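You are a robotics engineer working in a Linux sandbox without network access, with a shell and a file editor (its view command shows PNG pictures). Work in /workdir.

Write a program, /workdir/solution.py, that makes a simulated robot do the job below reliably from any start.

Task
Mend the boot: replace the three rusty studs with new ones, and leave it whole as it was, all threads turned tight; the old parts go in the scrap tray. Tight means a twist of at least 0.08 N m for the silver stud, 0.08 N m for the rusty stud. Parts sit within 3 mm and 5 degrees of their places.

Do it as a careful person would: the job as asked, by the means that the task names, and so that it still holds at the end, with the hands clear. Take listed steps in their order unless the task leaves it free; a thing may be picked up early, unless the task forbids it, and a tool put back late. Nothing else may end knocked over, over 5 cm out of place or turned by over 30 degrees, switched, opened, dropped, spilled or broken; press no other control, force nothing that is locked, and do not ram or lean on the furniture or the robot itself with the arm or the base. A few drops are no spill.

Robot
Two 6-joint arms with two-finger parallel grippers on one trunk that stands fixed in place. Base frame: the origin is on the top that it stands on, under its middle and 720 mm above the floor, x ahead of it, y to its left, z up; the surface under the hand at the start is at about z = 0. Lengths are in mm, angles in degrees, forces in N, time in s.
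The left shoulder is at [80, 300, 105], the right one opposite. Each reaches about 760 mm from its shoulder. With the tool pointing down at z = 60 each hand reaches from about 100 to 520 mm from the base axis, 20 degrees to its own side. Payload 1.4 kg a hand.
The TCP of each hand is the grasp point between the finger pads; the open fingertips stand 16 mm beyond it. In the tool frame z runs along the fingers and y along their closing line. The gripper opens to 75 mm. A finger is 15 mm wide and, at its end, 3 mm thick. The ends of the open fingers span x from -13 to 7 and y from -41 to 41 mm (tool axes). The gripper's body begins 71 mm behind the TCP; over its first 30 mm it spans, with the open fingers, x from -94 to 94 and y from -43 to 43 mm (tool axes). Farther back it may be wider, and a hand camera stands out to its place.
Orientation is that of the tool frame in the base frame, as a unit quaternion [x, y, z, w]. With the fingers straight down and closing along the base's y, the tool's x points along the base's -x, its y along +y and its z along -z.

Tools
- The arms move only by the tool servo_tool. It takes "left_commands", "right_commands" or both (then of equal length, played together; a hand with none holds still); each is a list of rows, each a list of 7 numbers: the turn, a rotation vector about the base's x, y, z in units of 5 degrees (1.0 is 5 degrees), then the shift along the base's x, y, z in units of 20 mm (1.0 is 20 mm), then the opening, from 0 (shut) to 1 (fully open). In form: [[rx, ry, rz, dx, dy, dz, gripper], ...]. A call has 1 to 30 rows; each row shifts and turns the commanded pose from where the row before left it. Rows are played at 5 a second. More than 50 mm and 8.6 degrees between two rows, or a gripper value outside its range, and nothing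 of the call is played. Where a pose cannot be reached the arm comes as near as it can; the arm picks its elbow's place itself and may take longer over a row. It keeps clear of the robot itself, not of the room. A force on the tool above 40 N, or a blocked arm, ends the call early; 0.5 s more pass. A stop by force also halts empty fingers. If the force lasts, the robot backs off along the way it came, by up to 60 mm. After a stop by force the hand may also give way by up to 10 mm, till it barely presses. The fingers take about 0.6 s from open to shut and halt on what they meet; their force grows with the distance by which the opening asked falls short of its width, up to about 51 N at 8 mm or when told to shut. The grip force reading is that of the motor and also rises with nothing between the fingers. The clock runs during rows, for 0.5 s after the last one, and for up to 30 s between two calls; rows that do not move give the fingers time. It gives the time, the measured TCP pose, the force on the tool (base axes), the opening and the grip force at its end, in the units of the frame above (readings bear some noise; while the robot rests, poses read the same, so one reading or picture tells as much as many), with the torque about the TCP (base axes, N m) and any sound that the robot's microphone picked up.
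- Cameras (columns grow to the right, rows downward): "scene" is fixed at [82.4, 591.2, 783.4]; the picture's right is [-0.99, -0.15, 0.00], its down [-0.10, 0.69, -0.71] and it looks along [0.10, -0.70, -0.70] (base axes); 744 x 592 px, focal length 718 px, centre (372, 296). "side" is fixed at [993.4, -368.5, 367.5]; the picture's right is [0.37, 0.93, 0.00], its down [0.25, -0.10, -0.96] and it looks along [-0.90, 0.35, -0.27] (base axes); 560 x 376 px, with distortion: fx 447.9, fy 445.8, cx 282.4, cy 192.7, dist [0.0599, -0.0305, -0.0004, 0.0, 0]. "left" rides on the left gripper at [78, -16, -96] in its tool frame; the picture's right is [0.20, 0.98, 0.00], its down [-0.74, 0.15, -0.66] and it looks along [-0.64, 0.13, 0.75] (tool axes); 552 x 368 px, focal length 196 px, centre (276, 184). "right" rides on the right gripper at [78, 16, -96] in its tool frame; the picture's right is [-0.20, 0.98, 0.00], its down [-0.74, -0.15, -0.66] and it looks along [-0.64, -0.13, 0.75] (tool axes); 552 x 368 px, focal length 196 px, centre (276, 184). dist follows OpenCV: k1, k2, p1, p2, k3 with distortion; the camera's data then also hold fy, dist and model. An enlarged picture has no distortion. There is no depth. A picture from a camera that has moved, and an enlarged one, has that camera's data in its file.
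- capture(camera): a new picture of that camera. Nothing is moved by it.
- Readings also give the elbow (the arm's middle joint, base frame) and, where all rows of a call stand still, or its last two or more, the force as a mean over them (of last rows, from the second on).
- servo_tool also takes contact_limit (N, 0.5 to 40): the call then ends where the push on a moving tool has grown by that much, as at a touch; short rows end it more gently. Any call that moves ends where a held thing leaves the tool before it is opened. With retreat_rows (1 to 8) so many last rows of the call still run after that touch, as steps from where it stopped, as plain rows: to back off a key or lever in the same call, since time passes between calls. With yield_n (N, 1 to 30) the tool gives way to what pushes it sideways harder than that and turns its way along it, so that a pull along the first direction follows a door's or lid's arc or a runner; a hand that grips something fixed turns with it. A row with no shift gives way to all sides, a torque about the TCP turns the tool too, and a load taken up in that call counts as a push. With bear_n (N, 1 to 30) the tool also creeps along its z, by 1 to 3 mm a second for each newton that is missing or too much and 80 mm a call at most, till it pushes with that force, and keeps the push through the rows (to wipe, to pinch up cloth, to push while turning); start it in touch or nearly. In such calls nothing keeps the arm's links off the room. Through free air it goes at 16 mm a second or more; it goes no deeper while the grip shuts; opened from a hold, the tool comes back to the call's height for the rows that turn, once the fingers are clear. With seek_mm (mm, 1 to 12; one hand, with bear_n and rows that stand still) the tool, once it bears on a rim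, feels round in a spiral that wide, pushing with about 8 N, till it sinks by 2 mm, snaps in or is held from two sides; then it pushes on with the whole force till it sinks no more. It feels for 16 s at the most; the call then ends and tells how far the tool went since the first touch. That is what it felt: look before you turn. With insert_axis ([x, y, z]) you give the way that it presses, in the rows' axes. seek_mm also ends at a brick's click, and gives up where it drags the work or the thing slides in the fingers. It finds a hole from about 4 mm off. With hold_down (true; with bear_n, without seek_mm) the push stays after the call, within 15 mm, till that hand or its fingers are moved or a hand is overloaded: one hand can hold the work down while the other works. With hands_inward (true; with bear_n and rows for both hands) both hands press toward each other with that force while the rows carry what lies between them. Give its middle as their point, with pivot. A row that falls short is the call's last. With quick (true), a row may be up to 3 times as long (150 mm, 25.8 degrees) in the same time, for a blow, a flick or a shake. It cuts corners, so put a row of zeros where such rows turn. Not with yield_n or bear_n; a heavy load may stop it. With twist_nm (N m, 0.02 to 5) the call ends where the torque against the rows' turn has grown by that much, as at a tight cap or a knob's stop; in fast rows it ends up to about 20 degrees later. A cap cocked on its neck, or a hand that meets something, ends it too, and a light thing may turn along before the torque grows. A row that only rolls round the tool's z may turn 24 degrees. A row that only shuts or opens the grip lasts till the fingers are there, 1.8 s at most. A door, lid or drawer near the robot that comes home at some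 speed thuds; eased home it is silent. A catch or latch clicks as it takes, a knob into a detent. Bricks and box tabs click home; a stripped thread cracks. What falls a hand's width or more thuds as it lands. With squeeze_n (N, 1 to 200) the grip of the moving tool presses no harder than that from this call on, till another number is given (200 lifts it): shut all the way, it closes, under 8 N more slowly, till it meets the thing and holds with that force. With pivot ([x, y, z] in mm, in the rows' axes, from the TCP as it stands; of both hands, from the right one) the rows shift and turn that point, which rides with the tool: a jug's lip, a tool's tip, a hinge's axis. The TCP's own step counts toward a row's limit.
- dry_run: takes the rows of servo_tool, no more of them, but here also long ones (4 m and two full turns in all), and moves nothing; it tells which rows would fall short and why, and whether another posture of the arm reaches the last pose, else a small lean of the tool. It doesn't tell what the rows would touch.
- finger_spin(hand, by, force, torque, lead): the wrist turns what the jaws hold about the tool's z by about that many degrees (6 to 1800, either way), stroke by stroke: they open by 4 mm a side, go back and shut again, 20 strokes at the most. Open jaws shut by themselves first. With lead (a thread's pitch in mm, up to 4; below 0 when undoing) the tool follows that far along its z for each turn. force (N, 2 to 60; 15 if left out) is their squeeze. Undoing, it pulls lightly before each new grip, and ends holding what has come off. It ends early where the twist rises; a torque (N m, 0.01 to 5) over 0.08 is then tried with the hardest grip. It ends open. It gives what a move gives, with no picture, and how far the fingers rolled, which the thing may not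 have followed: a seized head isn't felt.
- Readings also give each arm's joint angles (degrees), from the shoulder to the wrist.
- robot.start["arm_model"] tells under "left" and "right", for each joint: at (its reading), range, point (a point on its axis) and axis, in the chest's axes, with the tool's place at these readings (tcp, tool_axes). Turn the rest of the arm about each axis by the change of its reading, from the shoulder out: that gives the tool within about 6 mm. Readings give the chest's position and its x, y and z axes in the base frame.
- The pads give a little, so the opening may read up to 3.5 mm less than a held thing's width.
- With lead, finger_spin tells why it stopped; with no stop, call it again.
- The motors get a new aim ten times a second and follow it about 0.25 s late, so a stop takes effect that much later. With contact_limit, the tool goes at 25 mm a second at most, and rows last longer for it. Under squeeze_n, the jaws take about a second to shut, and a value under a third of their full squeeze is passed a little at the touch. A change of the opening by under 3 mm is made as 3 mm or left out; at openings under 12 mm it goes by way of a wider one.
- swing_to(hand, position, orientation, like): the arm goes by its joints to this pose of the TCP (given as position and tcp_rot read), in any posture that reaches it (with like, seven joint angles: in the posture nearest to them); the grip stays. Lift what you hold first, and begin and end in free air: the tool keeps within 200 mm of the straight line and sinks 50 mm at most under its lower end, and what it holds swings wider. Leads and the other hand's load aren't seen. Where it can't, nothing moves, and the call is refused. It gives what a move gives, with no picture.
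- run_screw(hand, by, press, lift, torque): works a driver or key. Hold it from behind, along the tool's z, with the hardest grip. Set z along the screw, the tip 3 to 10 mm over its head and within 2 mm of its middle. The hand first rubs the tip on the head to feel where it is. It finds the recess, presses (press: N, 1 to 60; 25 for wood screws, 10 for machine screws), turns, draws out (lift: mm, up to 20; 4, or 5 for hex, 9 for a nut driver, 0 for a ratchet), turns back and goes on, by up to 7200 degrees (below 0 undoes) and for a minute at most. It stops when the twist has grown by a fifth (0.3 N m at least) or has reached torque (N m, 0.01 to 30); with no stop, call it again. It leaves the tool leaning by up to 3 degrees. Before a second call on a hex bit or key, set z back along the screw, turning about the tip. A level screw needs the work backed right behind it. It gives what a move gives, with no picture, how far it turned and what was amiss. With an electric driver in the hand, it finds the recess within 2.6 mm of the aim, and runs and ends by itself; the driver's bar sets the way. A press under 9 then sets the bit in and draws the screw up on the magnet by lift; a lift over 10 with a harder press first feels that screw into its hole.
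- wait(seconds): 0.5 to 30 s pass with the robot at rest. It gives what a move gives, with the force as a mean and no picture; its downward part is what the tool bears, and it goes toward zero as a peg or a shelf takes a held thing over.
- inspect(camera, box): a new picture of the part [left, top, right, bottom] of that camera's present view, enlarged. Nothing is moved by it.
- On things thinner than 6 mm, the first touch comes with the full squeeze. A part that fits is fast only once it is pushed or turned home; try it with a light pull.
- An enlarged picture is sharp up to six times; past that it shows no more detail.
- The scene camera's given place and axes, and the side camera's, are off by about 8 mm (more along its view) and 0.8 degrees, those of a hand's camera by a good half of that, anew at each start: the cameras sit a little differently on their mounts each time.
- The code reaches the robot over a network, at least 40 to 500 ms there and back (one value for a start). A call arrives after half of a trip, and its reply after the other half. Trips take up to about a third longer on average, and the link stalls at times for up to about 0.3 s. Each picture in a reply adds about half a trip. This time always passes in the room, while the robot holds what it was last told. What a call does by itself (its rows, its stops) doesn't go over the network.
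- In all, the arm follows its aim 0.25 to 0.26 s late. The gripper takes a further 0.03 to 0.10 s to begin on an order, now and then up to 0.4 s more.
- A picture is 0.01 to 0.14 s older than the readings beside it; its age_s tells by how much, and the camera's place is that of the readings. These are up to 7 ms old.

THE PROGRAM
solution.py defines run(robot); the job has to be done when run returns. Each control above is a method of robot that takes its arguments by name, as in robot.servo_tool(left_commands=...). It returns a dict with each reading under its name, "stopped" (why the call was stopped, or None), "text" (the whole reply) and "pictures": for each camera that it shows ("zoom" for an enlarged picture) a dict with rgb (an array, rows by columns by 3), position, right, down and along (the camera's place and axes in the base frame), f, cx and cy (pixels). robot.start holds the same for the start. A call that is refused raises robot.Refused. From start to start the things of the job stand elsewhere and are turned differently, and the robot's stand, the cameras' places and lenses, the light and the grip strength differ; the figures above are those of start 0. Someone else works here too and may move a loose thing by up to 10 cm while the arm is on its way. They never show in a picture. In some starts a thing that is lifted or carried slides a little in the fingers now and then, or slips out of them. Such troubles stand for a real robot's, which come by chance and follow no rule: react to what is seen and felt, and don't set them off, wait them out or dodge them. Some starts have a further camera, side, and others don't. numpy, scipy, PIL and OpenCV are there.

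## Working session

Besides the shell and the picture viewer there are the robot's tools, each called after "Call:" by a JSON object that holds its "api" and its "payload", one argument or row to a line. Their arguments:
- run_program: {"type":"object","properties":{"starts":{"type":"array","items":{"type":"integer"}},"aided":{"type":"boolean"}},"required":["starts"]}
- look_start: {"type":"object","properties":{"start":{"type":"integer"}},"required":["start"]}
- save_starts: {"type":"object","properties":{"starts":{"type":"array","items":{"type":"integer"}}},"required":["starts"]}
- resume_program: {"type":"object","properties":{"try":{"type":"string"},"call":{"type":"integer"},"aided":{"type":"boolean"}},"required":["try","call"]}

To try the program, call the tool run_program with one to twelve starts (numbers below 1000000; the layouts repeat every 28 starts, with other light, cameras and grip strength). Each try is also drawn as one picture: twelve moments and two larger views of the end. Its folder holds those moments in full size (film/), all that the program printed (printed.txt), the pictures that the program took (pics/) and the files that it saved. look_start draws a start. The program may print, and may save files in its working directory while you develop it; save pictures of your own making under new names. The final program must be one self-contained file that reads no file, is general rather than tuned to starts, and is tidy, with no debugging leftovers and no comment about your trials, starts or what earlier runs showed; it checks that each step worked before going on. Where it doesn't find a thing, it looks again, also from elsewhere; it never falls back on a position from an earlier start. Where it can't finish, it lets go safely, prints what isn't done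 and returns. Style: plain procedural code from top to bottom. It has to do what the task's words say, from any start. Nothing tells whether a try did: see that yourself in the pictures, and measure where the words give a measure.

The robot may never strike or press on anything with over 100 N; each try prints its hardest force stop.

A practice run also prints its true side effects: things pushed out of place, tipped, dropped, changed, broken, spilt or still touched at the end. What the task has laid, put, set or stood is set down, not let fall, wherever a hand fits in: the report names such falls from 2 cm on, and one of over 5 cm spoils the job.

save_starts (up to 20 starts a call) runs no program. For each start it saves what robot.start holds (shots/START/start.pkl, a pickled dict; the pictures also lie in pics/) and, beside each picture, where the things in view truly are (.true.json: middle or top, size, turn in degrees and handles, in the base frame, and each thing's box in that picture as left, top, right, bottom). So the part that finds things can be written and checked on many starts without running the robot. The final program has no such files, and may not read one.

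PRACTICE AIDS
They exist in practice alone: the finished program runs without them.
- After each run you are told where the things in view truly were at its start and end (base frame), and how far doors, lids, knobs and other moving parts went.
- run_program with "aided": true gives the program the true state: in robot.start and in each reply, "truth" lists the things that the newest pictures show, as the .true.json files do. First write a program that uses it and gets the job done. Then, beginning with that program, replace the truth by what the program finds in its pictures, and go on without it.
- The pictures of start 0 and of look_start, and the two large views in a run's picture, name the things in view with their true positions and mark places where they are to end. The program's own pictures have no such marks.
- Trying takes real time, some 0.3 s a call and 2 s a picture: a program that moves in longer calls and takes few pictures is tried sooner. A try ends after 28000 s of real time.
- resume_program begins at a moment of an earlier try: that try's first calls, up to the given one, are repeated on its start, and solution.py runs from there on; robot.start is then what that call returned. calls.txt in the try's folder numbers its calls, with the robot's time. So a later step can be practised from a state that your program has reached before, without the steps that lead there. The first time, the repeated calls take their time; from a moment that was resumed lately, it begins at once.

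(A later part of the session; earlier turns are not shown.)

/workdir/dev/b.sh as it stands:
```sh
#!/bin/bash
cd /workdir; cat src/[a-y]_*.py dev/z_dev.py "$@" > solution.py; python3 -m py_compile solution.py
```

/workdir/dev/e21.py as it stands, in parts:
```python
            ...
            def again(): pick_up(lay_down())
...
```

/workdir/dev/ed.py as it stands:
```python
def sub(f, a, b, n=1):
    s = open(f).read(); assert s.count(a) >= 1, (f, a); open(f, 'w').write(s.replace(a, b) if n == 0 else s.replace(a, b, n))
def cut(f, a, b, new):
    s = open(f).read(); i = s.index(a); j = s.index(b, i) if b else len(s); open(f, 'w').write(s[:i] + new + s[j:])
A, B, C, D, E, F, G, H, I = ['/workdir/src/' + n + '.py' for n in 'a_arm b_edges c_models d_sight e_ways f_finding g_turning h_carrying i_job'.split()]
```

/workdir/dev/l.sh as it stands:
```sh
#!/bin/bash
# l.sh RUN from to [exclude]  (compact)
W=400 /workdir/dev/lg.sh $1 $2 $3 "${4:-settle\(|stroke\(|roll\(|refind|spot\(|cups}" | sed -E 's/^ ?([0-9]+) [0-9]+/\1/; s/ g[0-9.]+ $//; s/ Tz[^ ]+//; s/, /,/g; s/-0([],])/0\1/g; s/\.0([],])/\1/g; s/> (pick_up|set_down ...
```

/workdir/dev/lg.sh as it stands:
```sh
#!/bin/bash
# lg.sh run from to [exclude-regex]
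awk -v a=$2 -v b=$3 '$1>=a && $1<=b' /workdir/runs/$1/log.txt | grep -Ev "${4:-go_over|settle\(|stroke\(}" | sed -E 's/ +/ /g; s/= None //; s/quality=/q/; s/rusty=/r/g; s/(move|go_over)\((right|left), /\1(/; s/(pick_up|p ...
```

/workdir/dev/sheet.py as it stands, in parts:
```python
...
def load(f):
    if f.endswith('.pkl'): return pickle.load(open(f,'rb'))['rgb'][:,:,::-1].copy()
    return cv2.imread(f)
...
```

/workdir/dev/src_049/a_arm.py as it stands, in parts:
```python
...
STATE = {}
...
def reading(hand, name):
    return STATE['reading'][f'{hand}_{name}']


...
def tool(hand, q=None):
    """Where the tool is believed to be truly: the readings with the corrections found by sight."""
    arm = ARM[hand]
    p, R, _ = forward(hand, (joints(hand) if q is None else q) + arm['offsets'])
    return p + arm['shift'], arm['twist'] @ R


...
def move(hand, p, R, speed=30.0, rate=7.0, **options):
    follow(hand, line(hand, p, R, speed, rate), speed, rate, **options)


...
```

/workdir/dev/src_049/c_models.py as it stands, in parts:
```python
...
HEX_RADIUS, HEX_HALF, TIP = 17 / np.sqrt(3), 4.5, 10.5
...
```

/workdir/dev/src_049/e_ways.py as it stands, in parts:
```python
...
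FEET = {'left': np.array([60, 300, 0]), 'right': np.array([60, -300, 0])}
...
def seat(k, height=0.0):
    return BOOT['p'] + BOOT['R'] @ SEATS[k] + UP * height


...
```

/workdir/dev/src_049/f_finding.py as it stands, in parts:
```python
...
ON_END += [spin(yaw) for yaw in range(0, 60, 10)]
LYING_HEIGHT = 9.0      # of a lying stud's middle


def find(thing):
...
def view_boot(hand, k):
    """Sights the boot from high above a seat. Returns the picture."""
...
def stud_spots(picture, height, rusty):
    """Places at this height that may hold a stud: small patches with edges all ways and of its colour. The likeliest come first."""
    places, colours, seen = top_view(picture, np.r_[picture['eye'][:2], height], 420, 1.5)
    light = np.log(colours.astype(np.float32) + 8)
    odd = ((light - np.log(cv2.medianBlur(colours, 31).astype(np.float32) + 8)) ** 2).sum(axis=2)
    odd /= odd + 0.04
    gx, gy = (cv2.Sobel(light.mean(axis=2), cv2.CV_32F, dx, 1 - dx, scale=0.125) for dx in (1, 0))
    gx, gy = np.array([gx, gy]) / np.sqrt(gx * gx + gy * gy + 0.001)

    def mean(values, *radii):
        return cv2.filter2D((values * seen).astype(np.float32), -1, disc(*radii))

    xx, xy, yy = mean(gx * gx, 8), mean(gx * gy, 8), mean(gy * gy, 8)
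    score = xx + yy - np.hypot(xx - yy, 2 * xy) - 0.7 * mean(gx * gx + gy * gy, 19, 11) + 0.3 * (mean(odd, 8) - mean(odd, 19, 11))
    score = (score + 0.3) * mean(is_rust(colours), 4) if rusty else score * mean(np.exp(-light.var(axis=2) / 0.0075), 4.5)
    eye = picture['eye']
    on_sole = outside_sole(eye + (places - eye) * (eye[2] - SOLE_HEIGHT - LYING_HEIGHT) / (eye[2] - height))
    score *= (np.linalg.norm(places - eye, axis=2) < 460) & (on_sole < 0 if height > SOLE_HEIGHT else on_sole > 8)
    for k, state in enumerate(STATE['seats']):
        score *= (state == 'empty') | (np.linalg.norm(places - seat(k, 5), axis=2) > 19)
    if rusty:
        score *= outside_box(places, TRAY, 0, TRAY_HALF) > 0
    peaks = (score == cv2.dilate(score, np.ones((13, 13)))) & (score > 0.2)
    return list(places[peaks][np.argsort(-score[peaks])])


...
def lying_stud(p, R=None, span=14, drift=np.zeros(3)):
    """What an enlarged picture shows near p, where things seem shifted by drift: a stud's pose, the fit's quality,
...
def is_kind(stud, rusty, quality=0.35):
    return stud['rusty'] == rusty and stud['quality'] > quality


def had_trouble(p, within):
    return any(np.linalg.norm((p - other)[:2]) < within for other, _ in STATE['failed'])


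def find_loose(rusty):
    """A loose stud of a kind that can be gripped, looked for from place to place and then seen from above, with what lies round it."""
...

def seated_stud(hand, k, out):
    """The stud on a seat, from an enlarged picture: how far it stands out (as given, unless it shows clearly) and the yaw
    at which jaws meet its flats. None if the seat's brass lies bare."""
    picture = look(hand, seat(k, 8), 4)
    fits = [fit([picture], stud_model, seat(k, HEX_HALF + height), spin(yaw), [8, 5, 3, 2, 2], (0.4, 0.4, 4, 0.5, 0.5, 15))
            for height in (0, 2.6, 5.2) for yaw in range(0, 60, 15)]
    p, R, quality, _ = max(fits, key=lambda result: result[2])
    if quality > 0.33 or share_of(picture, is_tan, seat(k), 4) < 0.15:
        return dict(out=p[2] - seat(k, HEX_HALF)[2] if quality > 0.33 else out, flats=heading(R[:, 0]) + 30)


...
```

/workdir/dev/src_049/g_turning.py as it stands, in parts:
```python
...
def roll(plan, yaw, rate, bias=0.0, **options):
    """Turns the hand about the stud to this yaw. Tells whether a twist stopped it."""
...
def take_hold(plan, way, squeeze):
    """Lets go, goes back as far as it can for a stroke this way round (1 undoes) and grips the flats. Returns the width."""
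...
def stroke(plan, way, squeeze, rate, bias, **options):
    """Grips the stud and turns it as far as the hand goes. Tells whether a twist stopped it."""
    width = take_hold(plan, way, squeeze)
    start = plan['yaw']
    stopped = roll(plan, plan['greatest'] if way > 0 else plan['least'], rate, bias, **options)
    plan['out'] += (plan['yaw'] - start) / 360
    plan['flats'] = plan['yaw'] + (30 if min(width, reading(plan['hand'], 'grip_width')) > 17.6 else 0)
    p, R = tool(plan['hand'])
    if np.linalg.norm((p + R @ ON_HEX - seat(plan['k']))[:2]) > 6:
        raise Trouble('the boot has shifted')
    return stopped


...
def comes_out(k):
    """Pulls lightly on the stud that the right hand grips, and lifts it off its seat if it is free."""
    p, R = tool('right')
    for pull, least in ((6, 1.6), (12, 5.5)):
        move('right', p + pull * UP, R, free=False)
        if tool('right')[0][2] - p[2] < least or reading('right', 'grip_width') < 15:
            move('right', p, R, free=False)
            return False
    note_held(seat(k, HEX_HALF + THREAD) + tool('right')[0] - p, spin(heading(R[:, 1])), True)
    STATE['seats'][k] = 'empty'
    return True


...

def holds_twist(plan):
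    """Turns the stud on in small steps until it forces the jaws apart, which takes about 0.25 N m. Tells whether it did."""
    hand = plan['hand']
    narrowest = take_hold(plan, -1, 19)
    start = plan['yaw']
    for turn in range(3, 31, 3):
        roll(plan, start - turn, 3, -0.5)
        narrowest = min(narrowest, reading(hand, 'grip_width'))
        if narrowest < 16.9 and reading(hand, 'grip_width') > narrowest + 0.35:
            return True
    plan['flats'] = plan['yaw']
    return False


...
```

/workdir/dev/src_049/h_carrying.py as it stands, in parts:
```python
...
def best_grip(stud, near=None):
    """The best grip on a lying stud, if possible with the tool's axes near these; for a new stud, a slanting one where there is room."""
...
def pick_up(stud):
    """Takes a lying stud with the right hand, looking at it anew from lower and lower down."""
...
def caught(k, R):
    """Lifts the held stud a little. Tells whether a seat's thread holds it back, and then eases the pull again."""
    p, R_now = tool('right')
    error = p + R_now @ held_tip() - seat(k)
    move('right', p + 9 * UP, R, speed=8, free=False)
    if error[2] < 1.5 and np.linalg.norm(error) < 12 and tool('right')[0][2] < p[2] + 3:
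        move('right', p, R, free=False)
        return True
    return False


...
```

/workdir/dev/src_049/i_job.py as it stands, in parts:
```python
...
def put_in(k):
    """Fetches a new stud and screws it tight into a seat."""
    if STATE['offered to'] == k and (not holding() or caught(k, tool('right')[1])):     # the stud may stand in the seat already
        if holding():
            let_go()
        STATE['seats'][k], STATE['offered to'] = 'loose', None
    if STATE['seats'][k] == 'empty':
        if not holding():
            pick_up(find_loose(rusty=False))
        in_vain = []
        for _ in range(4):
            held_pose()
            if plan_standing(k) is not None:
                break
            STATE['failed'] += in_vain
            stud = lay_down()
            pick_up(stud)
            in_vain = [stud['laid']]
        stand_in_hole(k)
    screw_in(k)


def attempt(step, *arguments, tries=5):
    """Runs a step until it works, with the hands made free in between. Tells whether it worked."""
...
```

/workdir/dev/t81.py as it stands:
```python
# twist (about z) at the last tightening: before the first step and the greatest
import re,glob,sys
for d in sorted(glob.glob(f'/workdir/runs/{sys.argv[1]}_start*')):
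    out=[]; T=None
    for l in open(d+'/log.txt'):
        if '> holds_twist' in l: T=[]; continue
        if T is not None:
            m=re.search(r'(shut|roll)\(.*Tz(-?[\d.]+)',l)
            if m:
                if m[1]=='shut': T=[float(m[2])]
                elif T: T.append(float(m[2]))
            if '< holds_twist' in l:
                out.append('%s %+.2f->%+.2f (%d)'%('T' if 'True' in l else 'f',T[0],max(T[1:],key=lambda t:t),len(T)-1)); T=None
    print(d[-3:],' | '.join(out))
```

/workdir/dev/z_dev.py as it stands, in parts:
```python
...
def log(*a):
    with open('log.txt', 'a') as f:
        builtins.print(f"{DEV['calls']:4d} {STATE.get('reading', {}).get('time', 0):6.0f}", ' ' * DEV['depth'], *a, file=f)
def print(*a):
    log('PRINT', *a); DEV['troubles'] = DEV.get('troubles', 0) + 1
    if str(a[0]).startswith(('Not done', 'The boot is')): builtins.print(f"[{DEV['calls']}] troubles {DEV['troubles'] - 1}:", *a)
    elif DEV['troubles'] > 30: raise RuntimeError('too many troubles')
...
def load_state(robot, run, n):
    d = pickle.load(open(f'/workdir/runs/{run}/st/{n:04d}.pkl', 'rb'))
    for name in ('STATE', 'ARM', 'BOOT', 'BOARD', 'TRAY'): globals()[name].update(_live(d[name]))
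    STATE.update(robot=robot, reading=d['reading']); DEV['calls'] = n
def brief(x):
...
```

```bash
cd /workdir && cat > dev/p18.py <<'E'
from ed import *
sub(F, "LYING_HEIGHT = 9.0      # of a lying stud's middle\n",
       "LYING_HEIGHT = 9.0      # of a lying stud's middle\nREACH = 520.0           # how far from its foot the right arm can pick a stud up\n")
sub(F, "    for k, state in enumerate(STATE['seats']):\n        score *= (state == 'empty')",
       "    score *= np.linalg.norm((places - FEET['right'])[..., :2], axis=2) < REACH\n    for k, state in enumerate(STATE['seats']):\n        score *= (state == 'empty')")
sub(F, "def seated_stud(hand, k, out):", '''def beside_hole(k):
    """A new stud that has been left on the boss of an empty seat without being in its hole, or None."""
    view_boot('right', k)
    stud = dict(lying_stud(seat(k, TIP), np.eye(3)), drift=np.zeros(3), neighbours=[])
    return stud if is_kind(stud, False, 0.45) and best_grip(stud) else None


def seated_stud(hand, k, out):''')
sub(H, '''    """Lifts the held stud a little. Tells whether a seat's thread holds it back, and then eases the pull again."""''',
       '''    """Lifts the held stud a little. Tells whether a seat's thread holds it back, and still does once the pull is eased."""''')
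sub(H, "        move('right', p, R, free=False)\n        return True\n    return False\n\n\ndef try_hole",
       "        move('right', p, R, free=False)\n        return tool('right')[0][2] < p[2] + 1.6\n    return False\n\n\ndef try_hole")
sub(I, "            pick_up(find_loose(rusty=False))\n",
       "            pick_up((had_trouble(seat(k), 35) and beside_hole(k)) or find_loose(rusty=False))\n")
E
cd dev && python p18.py && cd .. && cp -r src dev/src_050 && diff -r dev/src_049 src; ls runs/049_start598/st | sed -n 1,200p | tr '\n' ' ' | cut -c1-600; sed -n 984,990p runs/049_start598/calls.txt | cut -c1-150
```

```text
diff -r dev/src_049/f_finding.py src/f_finding.py
12a13
> REACH = 520.0           # how far from its foot the right arm can pick a stud up
92a94
>     score *= np.linalg.norm((places - FEET['right'])[..., :2], axis=2) < REACH
173a176,182
> 
> 
> def beside_hole(k):
>     """A new stud that has been left on the boss of an empty seat without being in its hole, or None."""
>     view_boot('right', k)
>     stud = dict(lying_stud(seat(k, TIP), np.eye(3)), drift=np.zeros(3), neighbours=[])
>     return stud if is_kind(stud, False, 0.45) and best_grip(stud) else None
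diff -r dev/src_049/h_carrying.py src/h_carrying.py
218c218
<     """Lifts the held stud a little. Tells whether a seat's thread holds it back, and then eases the pull again."""
---
>     """Lifts the held stud a little. Tells whether a seat's thread holds it back, and still does once the pull is eased."""
224c224
<         return True
---
>         return tool('right')[0][2] < p[2] + 1.6
diff -r dev/src_049/i_job.py src/i_job.py
57c57
<             pick_up(find_loose(rusty=False))
---
>             pick_up((had_trouble(seat(k), 35) and beside_hole(k)) or find_loose(rusty=False))
0000.pkl 0020.pkl 0105.pkl 0121.pkl 0135.pkl 0138.pkl 0223.pkl 0236.pkl 0238.pkl 0306.pkl 0319.pkl 0321.pkl 0327.pkl 0338.pkl 0365.pkl 0381.pkl 0407.pkl 0494.pkl 0503.pkl 0521.pkl 0550.pkl 0567.pkl 0594.pkl 0610.pkl 0639.pkl 0654.pkl 0687.pkl 0701.pkl 0727.pkl 0815.pkl 0830.pkl 0846.pkl 0880.pkl 0895.pkl 0933.pkl 0952.pkl 0980.pkl 0986.pkl 1103.pkl 1287.pkl 1396.pkl 1398.pkl 1499.pkl 1679.pkl 1819.pkl 1822.pkl 1823.pkl 
984 1280.2 s servo_tool
985 1280.4 s capture
986 1280.6 s inspect
987 1284.2 s servo_tool
988 1284.3 s capture
989 1285.7 s inspect
990 1286.5 s inspect
```

```bash
cd /workdir && cat > dev/e28.py <<'E'


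def main(robot):
    load_state(robot, '049_start598', 986)
    log('failed', brief([p for p, _ in STATE['failed']]), STATE['seats'], had_trouble(seat(4), 35))
    builtins.print(attempt(put_in, 4, tries=3), attempt(free_hand), attempt(clear_hands), STATE['seats'])
E
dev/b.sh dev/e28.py
```

```text
(no output)
```

Call:
{"api": "resume_program", "payload": {
  "try": "049_start598",
  "call": 986
}}

```text
start 598: the program ran to its end; ended at 1282 s after 2 calls; force stops 0; side effects: none; picture: runs/050_start598/film.png
truly, at the start (base frame, mm): football boot middle [194.0, 32.0, 57.0], turned -69.0 degrees; silver stud middle [190.0, -395.0, 9.0], turned -66.0 degrees; silver stud middle [179.0, 132.0, 120.0], turned -69.0 degrees; silver stud middle [175.0, -2.0, 120.0], turned -69.0 degrees; silver stud middle [213.0, -152.0, 17.0], turned -88.0 degrees; silver stud middle [310.0, -107.0, 9.0], turned -2.0 degrees; silver stud middle [247.0, -35.0, 120.0], turned -69.0 degrees; rusty stud middle [139.0, 116.0, 120.0], turned -69.0 degrees; rusty stud middle [231.0, 20.0, 120.0], turned -69.0 degrees; rusty stud middle [199.0, -53.0, 120.0], turned -69.0 degrees; scrap tray top [327.0, -253.0, 12.0], turned -95.0 degrees; black right sandal middle [366.0, 360.0, 40.0], turned 136.0 degrees; scrap tray middle [327.0, -253.0, 19.0], turned -95.0 degrees; pale blue toothbrush middle [365.0, 191.0, 7.0], turned 95.0 degrees; black sandal sole middle [503.0, -286.0, 15.0], turned -91.0 degrees; stud board middle [288.0, -250.0, 9.0], turned -95.0 degrees
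truly, at the end (base frame, mm): football boot middle [192.0, 30.0, 57.0], turned -70.0 degrees; silver stud middle [229.0, 17.0, 120.0], turned -110.0 degrees; silver stud middle [179.0, 130.0, 120.0], turned -70.0 degrees; silver stud middle [172.0, -3.0, 120.0], turned -70.0 degrees; silver stud middle [197.0, -52.0, 126.0], turned 121.0 degrees; silver stud middle [139.0, 116.0, 120.0], turned -60.0 degrees; silver stud middle [244.0, -38.0, 120.0], turned -70.0 degrees; rusty stud middle [337.0, -253.0, 24.0], turned 10.0 degrees; rusty stud middle [312.0, -289.0, 24.0], turned 130.0 degrees; rusty stud middle [302.0, -208.0, 21.0], turned 33.0 degrees; scrap tray top [329.0, -254.0, 12.0], turned -95.0 degrees; black right sandal middle [366.0, 360.0, 40.0], turned 136.0 degrees; stud board middle [289.0, -250.0, 9.0], turned -96.0 degrees; scrap tray middle [329.0, -254.0, 19.0], turned -95.0 degrees; white wipe middle [425.0, 9.0, 30.0], its own corners [[420.0, 87.0, 26.0], [358.0, -55.0, 2.0], [472.0, -79.0, 0.0], [444.0, 81.0, 24.0]], 58% lying open; cotton swab middle [518.0, 489.0, 27.0], turned -74.0 degrees
988 .clip(np.median(tints(STATE['robot'].start['pictures'][camera]['rgb']), axis=(1, 2)), -0.15, 0.15)
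                                          ~~~~~~~~~~~~~~~~~~~~~~~~~~~~~~~~^^^^^^^^
KeyError: 'right'
```

```bash
cd /workdir; cat dev/e26.py | head -12; ls runs/049_start598 runs/049_start598/pics | head -20; ls shots | tr '\n' ' '; diff -r src dev/src_050 && echo same
```

```text
def main(robot):
    load_state(robot, '045_start542', 805); STATE['reading'] = robot.start; STATE['failed'] = []
    builtins.print(show('right'), reading('right', 'joint angles'), reading('right', 'position'), reading('right', 'wrist_torque'))
    p = tool('right')[0]
    r = call('capture', camera='scene'); pic = r['pictures']['scene']
    d = p + [-60, 0, 50] - np.array(pic['position']); u = [pic['cx'] + pic['f'] * (d @ pic['right']) / (d @ pic['along']), pic['cy'] + pic['f'] * (d @ pic['down']) / (d @ pic['along'])]
    call('inspect', camera='scene', box=[int(max(0, u[0] - 110)), int(max(0, u[1] - 90)), int(u[0] + 110), int(u[1] + 90)])
    try:
        call('inspect', camera='side', box=[10, 130, 250, 300])
    except Trouble: pass
runs/049_start598:
calls.txt
film
film.png
log.txt
pics
pk
printed.txt
solution.py
st

runs/049_start598/pics:
000_left.json
000_left.png
000_right.json
000_right.png
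000_scene.json
000_scene.png
000_side.json
000_side.png
0 1 10 11 12 13 14 15 16 17 18 19 2 20 21 22 23 24 25 257 26 27 3 4 5 6 7 8 9 same
```

Call:
{"api": "save_starts", "payload": {
  "starts": [598]
}}

```text
shots/598: start.pkl, pics/000_scene.true.json, pics/000_right.true.json, pics/000_left.true.json, pics/000_side.true.json
```

```bash
cd /workdir && cat > dev/e28.py <<'E'


def main(robot):
    load_state(robot, '049_start598', 986)
    robot.start['pictures'].update(pickle.load(open('/workdir/shots/598/start.pkl', 'rb'))['pictures'])
    log('failed', brief([p for p, _ in STATE['failed']]), STATE['seats'], had_trouble(seat(4), 35))
    builtins.print(attempt(put_in, 4, tries=3), attempt(free_hand), attempt(clear_hands), STATE['seats'])
E
dev/b.sh dev/e28.py
```

```text
(no output)
```

Call:
{"api": "resume_program", "payload": {
  "try": "049_start598",
  "call": 986
}}

```text
start 598: the program ran to its end; ended at 1481 s after 124 calls; force stops 0; side effects: none; picture: runs/052_start598/film.png
truly, at the start (base frame, mm): football boot middle [194.0, 32.0, 57.0], turned -69.0 degrees; silver stud middle [190.0, -395.0, 9.0], turned -66.0 degrees; silver stud middle [179.0, 132.0, 120.0], turned -69.0 degrees; silver stud middle [175.0, -2.0, 120.0], turned -69.0 degrees; silver stud middle [213.0, -152.0, 17.0], turned -88.0 degrees; silver stud middle [310.0, -107.0, 9.0], turned -2.0 degrees; silver stud middle [247.0, -35.0, 120.0], turned -69.0 degrees; rusty stud middle [139.0, 116.0, 120.0], turned -69.0 degrees; rusty stud middle [231.0, 20.0, 120.0], turned -69.0 degrees; rusty stud middle [199.0, -53.0, 120.0], turned -69.0 degrees; scrap tray top [327.0, -253.0, 12.0], turned -95.0 degrees; black right sandal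 middle [366.0, 360.0, 40.0], turned 136.0 degrees; scrap tray middle [327.0, -253.0, 19.0], turned -95.0 degrees; pale blue toothbrush middle [365.0, 191.0, 7.0], turned 95.0 degrees; black sandal sole middle [503.0, -286.0, 15.0], turned -91.0 degrees; stud board middle [288.0, -250.0, 9.0], turned -95.0 degrees
truly, at the end (base frame, mm): football boot middle [192.0, 30.0, 57.0], turned -71.0 degrees; silver stud middle [228.0, 17.0, 120.0], turned -110.0 degrees; silver stud middle [179.0, 130.0, 120.0], turned -71.0 degrees; silver stud middle [172.0, -3.0, 120.0], turned -71.0 degrees; silver stud middle [195.0, -55.0, 120.0], turned -139.0 degrees; silver stud middle [139.0, 116.0, 120.0], turned -60.0 degrees; silver stud middle [244.0, -38.0, 120.0], turned -71.0 degrees; rusty stud middle [337.0, -253.0, 24.0], turned 10.0 degrees; rusty stud middle [312.0, -289.0, 24.0], turned 130.0 degrees; rusty stud middle [302.0, -208.0, 21.0], turned 33.0 degrees; scrap tray top [329.0, -254.0, 12.0], turned -95.0 degrees; scrap tray middle [329.0, -254.0, 19.0], turned -95.0 degrees; stud board middle [289.0, -250.0, 9.0], turned -96.0 degrees; cream brush cup middle [260.0, -470.0, 48.0], turned -90.0 degrees; black right sandal middle [366.0, 360.0, 40.0], turned 136.0 degrees; sponge middle [400.0, -510.0, 16.0]
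True True True ['silver', 'silver', 'silver', 'silver', 'silver', 'silver']
```

```bash
cd /workdir; W=150 dev/l.sh 052_start598 986 1030 | head -60; python dev/t81.py 052
```

```text
986 failed ([189,-309.2,35.3],[197.2,-223.3,39.3],[90.7,-495.5,18.5],[206.3,-188.2,37.5],[175,-65.3,130.6]) ['silver','silver','silver','silver','empt
986 > put_in(4)
987 go_over([171.9,-78,181],<y63 z[0,0,-1]>) -> r [171.9,-76.5,180.5] <y63 z[0,0,-1]> F[1.5,0.6,1.7] w29.6
989 lying_stud = {p=[183.2,-57.6,124.9] R=<y32 z[-0.01,0,1]> q0.68 high=0.35 rFalse} 
989 > pick_up
989 plan_grip = ([183.2,-57.6,133.5],<y29 z[0,0,-1]>,31) 
991 go_over([183.2,-57.6,173.5],<y29 z[0,0,-1]>) -> r [183.2,-58,178.6] <y29 z[0,0.01,-1]> F[0.7,-0.3,0.8] w29.6
992 lying_stud = {p=[183.7,-57.3,124.3] R=<y32 z[-0.01,-0.01,1]> q0.68 high=-0.20 rFalse} 
992 plan_grip = ([183.7,-57.3,133.3],<y42 z[0,0,-1]>,31) 
993 move([183.7,-57.3,153.3],<y42 z[0,0,-1]>) -> r [182.9,-58.5,149.1] <y42 z[0,-0.01,-1]> F[0.1,-1.7,0] w29.6
994 lying_stud = {p=[181.1,-57.1,123.8] R=<y32 z[-0.01,-0.02,1]> q0.65 high=-0.71 rFalse} 
994 plan_grip = ([181.1,-57.1,132.8],<y46 z[0,0,-1]>,31) 
996 move([181.1,-57.1,146.8],<y46 z[0,0,-1]>) -> r [181.6,-57.4,144.2] <y46 z[-0.01,0,-1]> F[2,2.5,1] w29.6
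1000 move([181.1,-57.1,132.8],<y46 z[0,0,-1]>) -> r [180.9,-58.4,131.3] <y46 z[0,-0.01,-1]> F[-0.2,-0.4,-0.3] w29.6
1001 shut(right,25) = 17.90 -> r [180.2,-57.7,130.8] <y46 z[0,0,-1]> F[0.5,-0.7,0.7] w17.9
1002 move([180.2,-57.7,154.8],<y46 z[0,0,-1]>) -> r [180.3,-58.1,153.9] <y46 z[0,0,-1]> F[-0.8,-3.2,-3.1] w17.9
1003 measure_held() = pic ([-0.5,0.1,7.4],<y15 z[-0.01,0,-1]>) world ([180.6,-57.7,146.5],<y31 z[0,0.01,1]>) 
1003 plan_standing(4) = <y88 z[0,0.01,-1]> 
1003 > stand_in_hole(4)
1004 go_over([172.2,-77.9,181],<y63 z[0,0,-1]>) -> r [172.6,-76.9,182.3] <y63 z[0,0.01,-1]> F[2.6,2.5,2.3] w17.9
1006 measure_held() = pic ([-0.4,0.1,7.2],<y15 z[-0.01,0,-1]>) world ([173.4,-76.9,174.9],<y48 z[0,0.01,1]>) 
1006 plan_standing(4) = <y88 z[0,0.01,-1]> 
1007 go_over([180.8,-60.1,159.7],<y88 z[0,0.01,-1]>) -> r [180.3,-62,159.1] <y88 z[-0.01,0,-1]> F[0.9,3.1,1.5] w17.9
1008 measure_held() = pic ([-0.5,0.1,7.5],<y15 z[0,0,-1]>) world ([180.2,-61.5,151.7],<y73 z[0.01,0,1]>) 
1010 move([180.6,-60.6,144],<y88 z[0,0,-1]>) -> r [181,-61.5,143.8] <y88 z[0,0,-1]> F[0.9,0,0.8] w17.9
1011 measure_held() = pic ([-0.7,0.1,7.7],<y15 z[0,0,-1]>) world ([180.9,-60.9,136.1],<y73 z[0,0.01,1]>) 
1013 move([180.3,-60.9,137.2],<y88 z[0,0,-1]>) -> r [178.9,-60.8,137.2] <y88 z[-0.01,0,-1]> F[0.5,1.4,0.3] w17.9
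1014 measure_held() = pic ([-0.5,0.1,7.4],<y15 z[-0.01,0,-1]>) world ([178.7,-60.2,129.7],<y73 z[0.01,0,1]>) 
1018 move([180.2,-60.7,129.4],<y88 z[0,0,-1]>) -> r [180.9,-61.6,130.4] <y88 z[0,0.01,-1]> F[1.2,2.1,2.2] w16.4
1019 move([180.3,-56.7,129.4],<y88 z[0,0,-1]>) -> r [179.9,-60.7,130] <y88 z[0,-0.01,-1]> F[-0.1,-4.1,-2.8] w16.4
1020 move([180,-65.7,129.4],<y88 z[0,0,-1]>) -> r [180.8,-61.8,130.1] <y88 z[0.01,0.02,-1]> F[0.2,3.1,2.6] w16.4
1021 move([180.4,-55.7,129.4],<y88 z[0,0,-1]>) -> r [179.7,-60.4,129.8] <y88 z[0,-0.01,-1]> F[-0.2,-3.1,-2.1] w16.4
1022 move([180.3,-61.1,128.4],<y88 z[0,0,-1]>) -> r [180.9,-61.3,130.6] <y88 z[0,0,-1]> F[1.5,3.9,2.5] w16.4
1023 measure_held() = pic ([-0.7,0.1,6.4],<y-30 z[-0.03,-0.01,-1]>) world ([180.8,-60.6,124.2],<y-242 z[0.01,0.03,1]>) 
1026 move([180.3,-61,156.2],<y88 z[0.01,0.01,-1]>) -> r [179.7,-60.9,154.7] <y88 z[0.01,0.01,-1]> F[-0.9,-3.2,-3.2] w27.3
1026 > screw_in(4)
1026 > begin_strokes(4)
1027 go_over([171.3,-78.3,181],<y63 z[0,0,-1]>) -> r [170.2,-77.9,182] <y64 z[0,0,-1]> F[0.5,1.5,1.9] w27.3
1030 move([180.8,-60.4,160.5],<y68 z[0,0,-1]>) -> r [179.6,-62,161.6] <y68 z[0,-0.01,-1]> F[0.3,-1.5,0.3] w31.2
598 T +0.03->+0.13 (2)
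```

```bash
cd /workdir && cat src/[a-y]_*.py > solution.py && python3 -m py_compile solution.py && wc solution.py && awk '{ if (length($0)>m) m=length($0) } END {print "longest line", m}' solution.py && python - <<'E'
import ast,re,collections
s=open('/workdir/solution.py').read(); t=ast.parse(s)
names=collections.Counter(n.id for n in ast.walk(t) if isinstance(n,ast.Name) and isinstance(n.ctx,ast.Load))
top=[n.name for n in t.body if isinstance(n,(ast.FunctionDef,ast.ClassDef))]
for n in t.body:
    if isinstance(n,ast.Assign):
        top+=[x.id for tt in n.targets for x in ast.walk(tt) if isinstance(x,ast.Name)]
    if isinstance(n,(ast.Import,ast.ImportFrom)): top+=[(a.asname or a.name) for a in n.names]
print('unused:',[n for n in top if not names[n]]); print('dupes:',[n for n,c in collections.Counter(top).items() if c>1])
print('file/truth use:',re.findall(r'open\(|pickle|truth|imread|imwrite|np\.load|/workdir',s))
E
grep -n "#" solution.py | grep -v "# ------" | cut -c1-190
```

```text
 1812 11873 85875 solution.py
longest line 140
unused: ['run']
dupes: []
file/truth use: []
70:WRIST = np.array([-45, 0, -167])                        # in tool axes
71:PLAY = np.array([0.28, 0.65, 0.6, 0.58, 0.47, 0.4])     # degrees by which friction makes each joint trail its aim
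301:# A model is a function of the eye's place that gives the visible edges, as rows of point and tangent.
499:# Stud axes: the origin is in the hexagon's middle, z runs to the dome and x to a corner.
510:# Boot axes: the origin is in the middle of the sole's face, x runs to the toe and z up.
512:STAND_MIDDLE, STAND_HALF, STAND_HEIGHT = np.array([-23, 0]), np.array([104, 56]), 18.0      # of the plate that the boot stands on
514:WORN = 3                # how many of the seats hold rusty studs
522:# Board, tray and cup: the origin is in the middle of the top face or rim.
718:LOOSELY = (15, 15, 15, 3, 3, 5)     # how far a fit may take the boot from its believed pose
800:CLEAR_HEIGHT = 155.0        # above the boot's studs and whatever stands round the work
803:PLATE_HALF, PLATE_HEIGHT = np.array([38, 102]), 66.0    # of the space that the plate under an arm's foot takes up
804:BARE_RADIUS, CLUTTER_HEIGHT = 240.0, 50.0               # farther from the right foot, low things may lie about
806:PARKED = {'left': (35, 230), 'right': (-10, 200)}       # bearing and distance from the arm's foot
975:LYING_HEIGHT = 9.0      # of a lying stud's middle
976:REACH = 520.0           # how far from its foot the right arm can pick a stud up
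1123:            spots.sort(key=lambda p: not had_trouble(p, 35))        # a stud left lying takes up room that the next one needs
1129:            if np.linalg.norm(stud['p'] - FEET['right']) > 140:     # any nearer, the arm would hide it
1207:OPEN = 31.0                         # the opening that clears a stud
1208:ON_HEX = np.array([0, 0, 13.0])     # where the hexagon's middle is between the fingers
1209:THREAD = 5.5                        # turns, and mm, from tight to free
1371:# Only a grip aslant from the dome's side lets the hand, leaning the other way, hold a stud upright. Where there is no
1372:# room for that grip, the stud is first taken from above and laid down where there is.
1374:ASLANT = np.array([1.0, 0, 12.5])   # where the hexagon's middle is in a slanting grip
1375:TOUCH = 15.0                        # newtons that tell of something in the way of a hand that goes down
1431:        if stud.get('stays'):       # it was missed from close by before and yet lay there, so something stands in the way
1460:    p = p - UP * 0.7 * max(0.0, stud['drift'][2] - 3)       # glare makes a stud look near, and too low a grip does no harm
1656:        short = 15 + 0.3 * max(0.0, np.linalg.norm(TRAY['p'] - FEET['right']) - 300)      # far out, the hand leans and looks ahead
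1738:    if STATE['offered to'] == k and (not holding() or caught(k, tool('right')[1])):     # the stud may stand in the seat already
```

```bash
cd /workdir; cat src/[a-y]_*.py | cmp - solution.py && echo tidy; cat dev/t81.py; grep -n -A14 "> holds_twist" runs/052_start598/log.txt | sed -E 's/ +/ /g; s/<y[^>]*>//' | cut -c1-170 | tail -24; grep "stroke(" runs/052_start598/log.txt | tail -4 | sed -E 's/ +/ /g' | cut -c1-150; tail -n 8 runs/052_start598/log.txt | sed -E 's/ +/ /g' | cut -c1-150
```

```text
tidy
# twist (about z) at the last tightening: before the first step and the greatest
import re,glob,sys
for d in sorted(glob.glob(f'/workdir/runs/{sys.argv[1]}_start*')):
    out=[]; T=None
    for l in open(d+'/log.txt'):
        if '> holds_twist' in l: T=[]; continue
        if T is not None:
            m=re.search(r'(shut|roll)\(.*Tz(-?[\d.]+)',l)
            if m:
                if m[1]=='shut': T=[float(m[2])]
                elif T: T.append(float(m[2]))
            if '< holds_twist' in l:
                out.append('%s %+.2f->%+.2f (%d)'%('T' if 'True' in l else 'f',T[0],max(T[1:],key=lambda t:t),len(T)-1)); T=None
    print(d[-3:],' | '.join(out))
126:1097 1464 > holds_twist(plan)
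127-1099 1468 roll(plan, 164.74, 20) = False -> r [183.1,-58.5,133.8]  F[0.4, 2.2, 0.9] Tz-0.02 w31.2 g0.1 
128-1100 1468 refind q0.79 d [0.2,0.2,-0.1] [-0.1,0.4,0.2]
129-1102 1470 settle(right, [181.0,-60.1,120.1], , [0.0,0.0,13.0], 1.30, 2) = None -> r [181.0,-59.4,132.9] <y-195 z[-0.0,0.0,-1.0]> F[0.1, -2.0, -0.6] Tz0.0 w31.2 g0.0 
130-1103 1472 shut(right, 19) = 16.00 -> r [180.3,-59.6,133.5]  F[0.4, -1.1, -0.3] Tz0.03 w16.0 g17.6 
131-1104 1473 roll(plan, 162.52, 3, -0.50) = False -> r [180.7,-60.4,133.3]  F[0.6, -1.5, -0.4] Tz0.08 w16.0 g17.3 
132-1105 1474 roll(plan, 159.52, 3, -0.50) = False -> r [180.5,-60.0,133.2]  F[-1.6, -3.9, -0.2] Tz0.13 w16.4 g17.7 
133-1105 1474 < holds_twist = True 
134-1107 1476 move(right, [181.0,-60.1,156.5], ) = None -> r [180.7,-60.0,156.1] <y-200 z[-0.0,0.0,-1.0]> F[-1.4, -2.2, -1.9] Tz-0.01 w31.2 g0.2 
135-1108 1476 refind q0.81 d [0.9,-1.2,-0.4] [-0.3,0.4,-0.3]
136-1109 1476 seated_stud(right, 4, 0.00) = {out=-0.27 flats=42.22} 
137-1109 1476 > clear_hands()
138-1110 1481 go_over(right, [257.0,-334.7,181.0], ) = None -> r [257.4,-332.3,180.7] <y-10 z[-0.0,-0.01,-1.0]> F[1.4, 0.4, 0.3] Tz-0.02 w31.2 g0.2 
139-1110 1481 END real 281 cpu 6
1081 1420 stroke(plan, -1, 20, 7, -0.50) = False out0.83 
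1087 1436 stroke(plan, -1, 20, 7, -0.50) = False out0.33 
1092 1452 stroke(plan, -1, 20, 7, -0.50) = False out-0.17 
1097 1464 stroke(plan, -1, 20, 7, -0.50) = True out-0.42 
1105 1474 roll(plan, 159.52, 3, -0.50) = False -> r [180.5,-60.0,133.2] <y-200 z[-0.0,-0.0,-1.0]> F[-1.6, -3.9, -0.2] Tz0.13 w16.4 g17.7 
1105 1474 < holds_twist = True 
1107 1476 move(right, [181.0,-60.1,156.5], <y-200 z[0.0,0.0,-1.0]>) = None -> r [180.7,-60.0,156.1] <y-200 z[-0.0,0.0,-1.0]> F[-1.4, -2.2, -1.9] Tz-0.
1108 1476 refind q0.81 d [0.9,-1.2,-0.4] [-0.3,0.4,-0.3]
1109 1476 seated_stud(right, 4, 0.00) = {out=-0.27 flats=42.22} 
1109 1476 > clear_hands()
1110 1481 go_over(right, [257.0,-334.7,181.0], <y-10 z[0.0,0.0,-1.0]>) = None -> r [257.4,-332.3,180.7] <y-10 z[-0.0,-0.01,-1.0]> F[1.4, 0.4, 0.3] Tz-
1110 1481 END real 281 cpu 6
```

```bash
cd /workdir && sed -n 120,125p runs/052_start598/log.txt | sed -E 's/ +/ /g' | cut -c1-190; for r in 040 042 044 045 049; do python dev/t81.py $r; done | grep -o "T [+-][0-9.]*->[+-][0-9.]* ([0-9]*)" | sed -E 's/T ([+-][0-9.]+)->([+-][0-9.]+) \(([0-9]+)\)/\1 \2 \3/' | python -c "
import sys,numpy as np
a=np.loadtxt(sys.stdin); print(len(a),'peak sorted',np.sort(a[:,1])[:10],np.sort(a[:,1])[-4:],'rise sorted',np.sort(a[:,1]-a[:,0])[:10].round(2),'steps',np.bincount(a[:,2].astype(int)))"; grep -h -A9 "> holds_twist" runs/049_start51[0-2]/log.txt | grep -E "shut|roll\(plan, [-0-9.]+, 3," | grep -o -E "(shut|Tz-?[0-9.]+ w[0-9.]+)" | tr '\n' ' ' | sed 's/shut/\n/g'
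```

```text
1095 1456 refind q0.71 d [-0.1,-0.4,-0.3] [0.0,0.1,-0.0]
1095 1456 settle(right, [180.7,-60.1,120.1], <y-226 z[0.0,0.0,-1.0]>, [0.0,0.0,13.0], 1.30, 2) = None -> r [180.5,-60.1,134.0] <y-226 z[0.01,-0.0,-1.0]> F[0.4, 2.1, 2.5] Tz-0.01 w31.6 g0.1 
1096 1458 shut(right, 20) = 16.00 -> r [180.9,-60.1,133.3] <y-226 z[0.01,0.0,-1.0]> F[1.2, 1.2, -0.4] Tz-0.06 w16.0 g16.0 
1097 1464 STOP stopped in row 14 (right hand): the torque grew by the amount asked; the commanded pose is now the measured one
1097 1464 roll(plan, -46.76, 7, -0.50) = True -> r [180.2,-61.0,133.1] <y45 z[-0.01,-0.01,-1.0]> F[-0.2, -1.9, -0.2] Tz-0.08 w16.0 g16.7 stopped in row 14 (right hand): the torque grew by th
1097 1464 stroke(plan, -1, 20, 7, -0.50) = True out-0.42 
123 peak sorted [0.17 0.18 0.2  0.2  0.2  0.21 0.21 0.21 0.21 0.22] [0.35 0.35 0.35 0.37] rise sorted [0.11 0.13 0.13 0.14 0.15 0.15 0.17 0.18 0.18 0.18] steps [ 0  1 11 24 35 41 10  1]

 Tz-0.09 w16.2 Tz0.07 w16.2 Tz0.14 w16.2 Tz0.16 w16.2 Tz0.25 w16.3 Tz0.28 w16.6 
 Tz0.03 w16.2 Tz0.14 w16.2 Tz0.2 w16.2 Tz0.18 w16.3 Tz0.3 w16.6 
 Tz0.01 w16.2 Tz0.12 w16.2 Tz0.13 w16.2 Tz0.33 w16.3 Tz0.27 w16.6 
 Tz0.0 w16.2 Tz0.12 w16.2 Tz0.11 w16.2 Tz0.23 w16.4 Tz0.24 w16.6 
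 Tz0.0 w16.2 Tz0.09 w16.2 Tz0.13 w16.2 Tz0.09 w16.2 Tz0.24 w16.6 
 Tz0.02 w16.2 Tz0.11 w16.2 Tz0.2 w16.4 Tz0.2 w16.6 
 Tz-0.01 w16.2 Tz0.11 w16.2 Tz0.12 w16.2 Tz0.29 w16.6 
 Tz0.01 w16.2 Tz0.07 w16.2 Tz0.15 w16.2 Tz0.12 w16.2 Tz0.26 w16.2 Tz0.27 w16.6 
 Tz-0.04 w16.2 Tz0.19 w16.2 Tz0.09 w16.2 Tz0.25 w16.2 Tz0.28 w16.6 - src/a_arm,b_edges,c_models,d_sight work (dev/b.sh dev/eN.py builds with dev/z_dev.py, dev/x_exp.py). 180deg strokes (12deg/row loaded, 20 back, quick) free the stud in 12 strokes, boot unmoved; sighting repeatable 0.2mm. runs/016_start0 call 84 = toe stud fr
```

```bash
cd /workdir && cat > dev/p19.py <<'E'
from ed import *
cut(G, "def holds_twist(plan):", "    plan['flats'] = plan['yaw']\n    return False", '''def holds_twist(plan):
    """Turns the stud on in small steps until two in a row force the jaws apart, which takes about 0.25 N m. Tells whether they did."""
    widths = [take_hold(plan, -1, 19)]
    start = plan['yaw']
    for turn in range(3, 34, 3):
        roll(plan, start - turn, 3, -0.5)
        widths.append(reading(plan['hand'], 'grip_width'))
        if min(widths) < 16.9 and min(widths[-2:]) > min(widths) + 0.35:
            return True
''')
E
cd dev && python p19.py && cd .. && cp -r src dev/src_053 && diff -r dev/src_050 src; dev/b.sh dev/e28.py
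```

```text
diff -r dev/src_050/g_turning.py src/g_turning.py
134,136c134,135
<     """Turns the stud on in small steps until it forces the jaws apart, which takes about 0.25 N m. Tells whether it did."""
<     hand = plan['hand']
<     narrowest = take_hold(plan, -1, 19)
---
>     """Turns the stud on in small steps until two in a row force the jaws apart, which takes about 0.25 N m. Tells whether they did."""
>     widths = [take_hold(plan, -1, 19)]
138c137
<     for turn in range(3, 31, 3):
---
>     for turn in range(3, 34, 3):
140,141c139,140
<         narrowest = min(narrowest, reading(hand, 'grip_width'))
<         if narrowest < 16.9 and reading(hand, 'grip_width') > narrowest + 0.35:
---
>         widths.append(reading(plan['hand'], 'grip_width'))
>         if min(widths) < 16.9 and min(widths[-2:]) > min(widths) + 0.35:
```

Call:
{"api": "resume_program", "payload": {
  "try": "049_start598",
  "call": 986
}}

```text
start 598: the program ran to its end; ended at 1478 s after 126 calls; force stops 0; side effects: none; picture: runs/053_start598/film.png
truly, at the start (base frame, mm): football boot middle [194.0, 32.0, 57.0], turned -69.0 degrees; silver stud middle [190.0, -395.0, 9.0], turned -66.0 degrees; silver stud middle [179.0, 132.0, 120.0], turned -69.0 degrees; silver stud middle [175.0, -2.0, 120.0], turned -69.0 degrees; silver stud middle [213.0, -152.0, 17.0], turned -88.0 degrees; silver stud middle [310.0, -107.0, 9.0], turned -2.0 degrees; silver stud middle [247.0, -35.0, 120.0], turned -69.0 degrees; rusty stud middle [139.0, 116.0, 120.0], turned -69.0 degrees; rusty stud middle [231.0, 20.0, 120.0], turned -69.0 degrees; rusty stud middle [199.0, -53.0, 120.0], turned -69.0 degrees; scrap tray top [327.0, -253.0, 12.0], turned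 -95.0 degrees; black right sandal middle [366.0, 360.0, 40.0], turned 136.0 degrees; scrap tray middle [327.0, -253.0, 19.0], turned -95.0 degrees; pale blue toothbrush middle [365.0, 191.0, 7.0], turned 95.0 degrees; black sandal sole middle [503.0, -286.0, 15.0], turned -91.0 degrees; stud board middle [288.0, -250.0, 9.0], turned -95.0 degrees
truly, at the end (base frame, mm): football boot middle [192.0, 30.0, 57.0], turned -71.0 degrees; silver stud middle [228.0, 17.0, 120.0], turned -110.0 degrees; silver stud middle [179.0, 130.0, 120.0], turned -70.0 degrees; silver stud middle [172.0, -3.0, 120.0], turned -71.0 degrees; silver stud middle [195.0, -55.0, 120.0], turned -117.0 degrees; silver stud middle [139.0, 116.0, 120.0], turned -60.0 degrees; silver stud middle [244.0, -38.0, 120.0], turned -70.0 degrees; rusty stud middle [337.0, -253.0, 24.0], turned 10.0 degrees; rusty stud middle [312.0, -289.0, 24.0], turned 130.0 degrees; rusty stud middle [302.0, -208.0, 21.0], turned 33.0 degrees; scrap tray top [329.0, -254.0, 12.0], turned -95.0 degrees; scrap tray middle [329.0, -254.0, 19.0], turned -95.0 degrees; stud board middle [289.0, -250.0, 9.0], turned -96.0 degrees; cream brush cup middle [260.0, -470.0, 48.0], turned -90.0 degrees; black right sandal middle [366.0, 360.0, 40.0], turned 136.0 degrees; sponge middle [400.0, -510.0, 16.0]
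True True True ['silver', 'silver', 'silver', 'silver', 'silver', 'silver']
```

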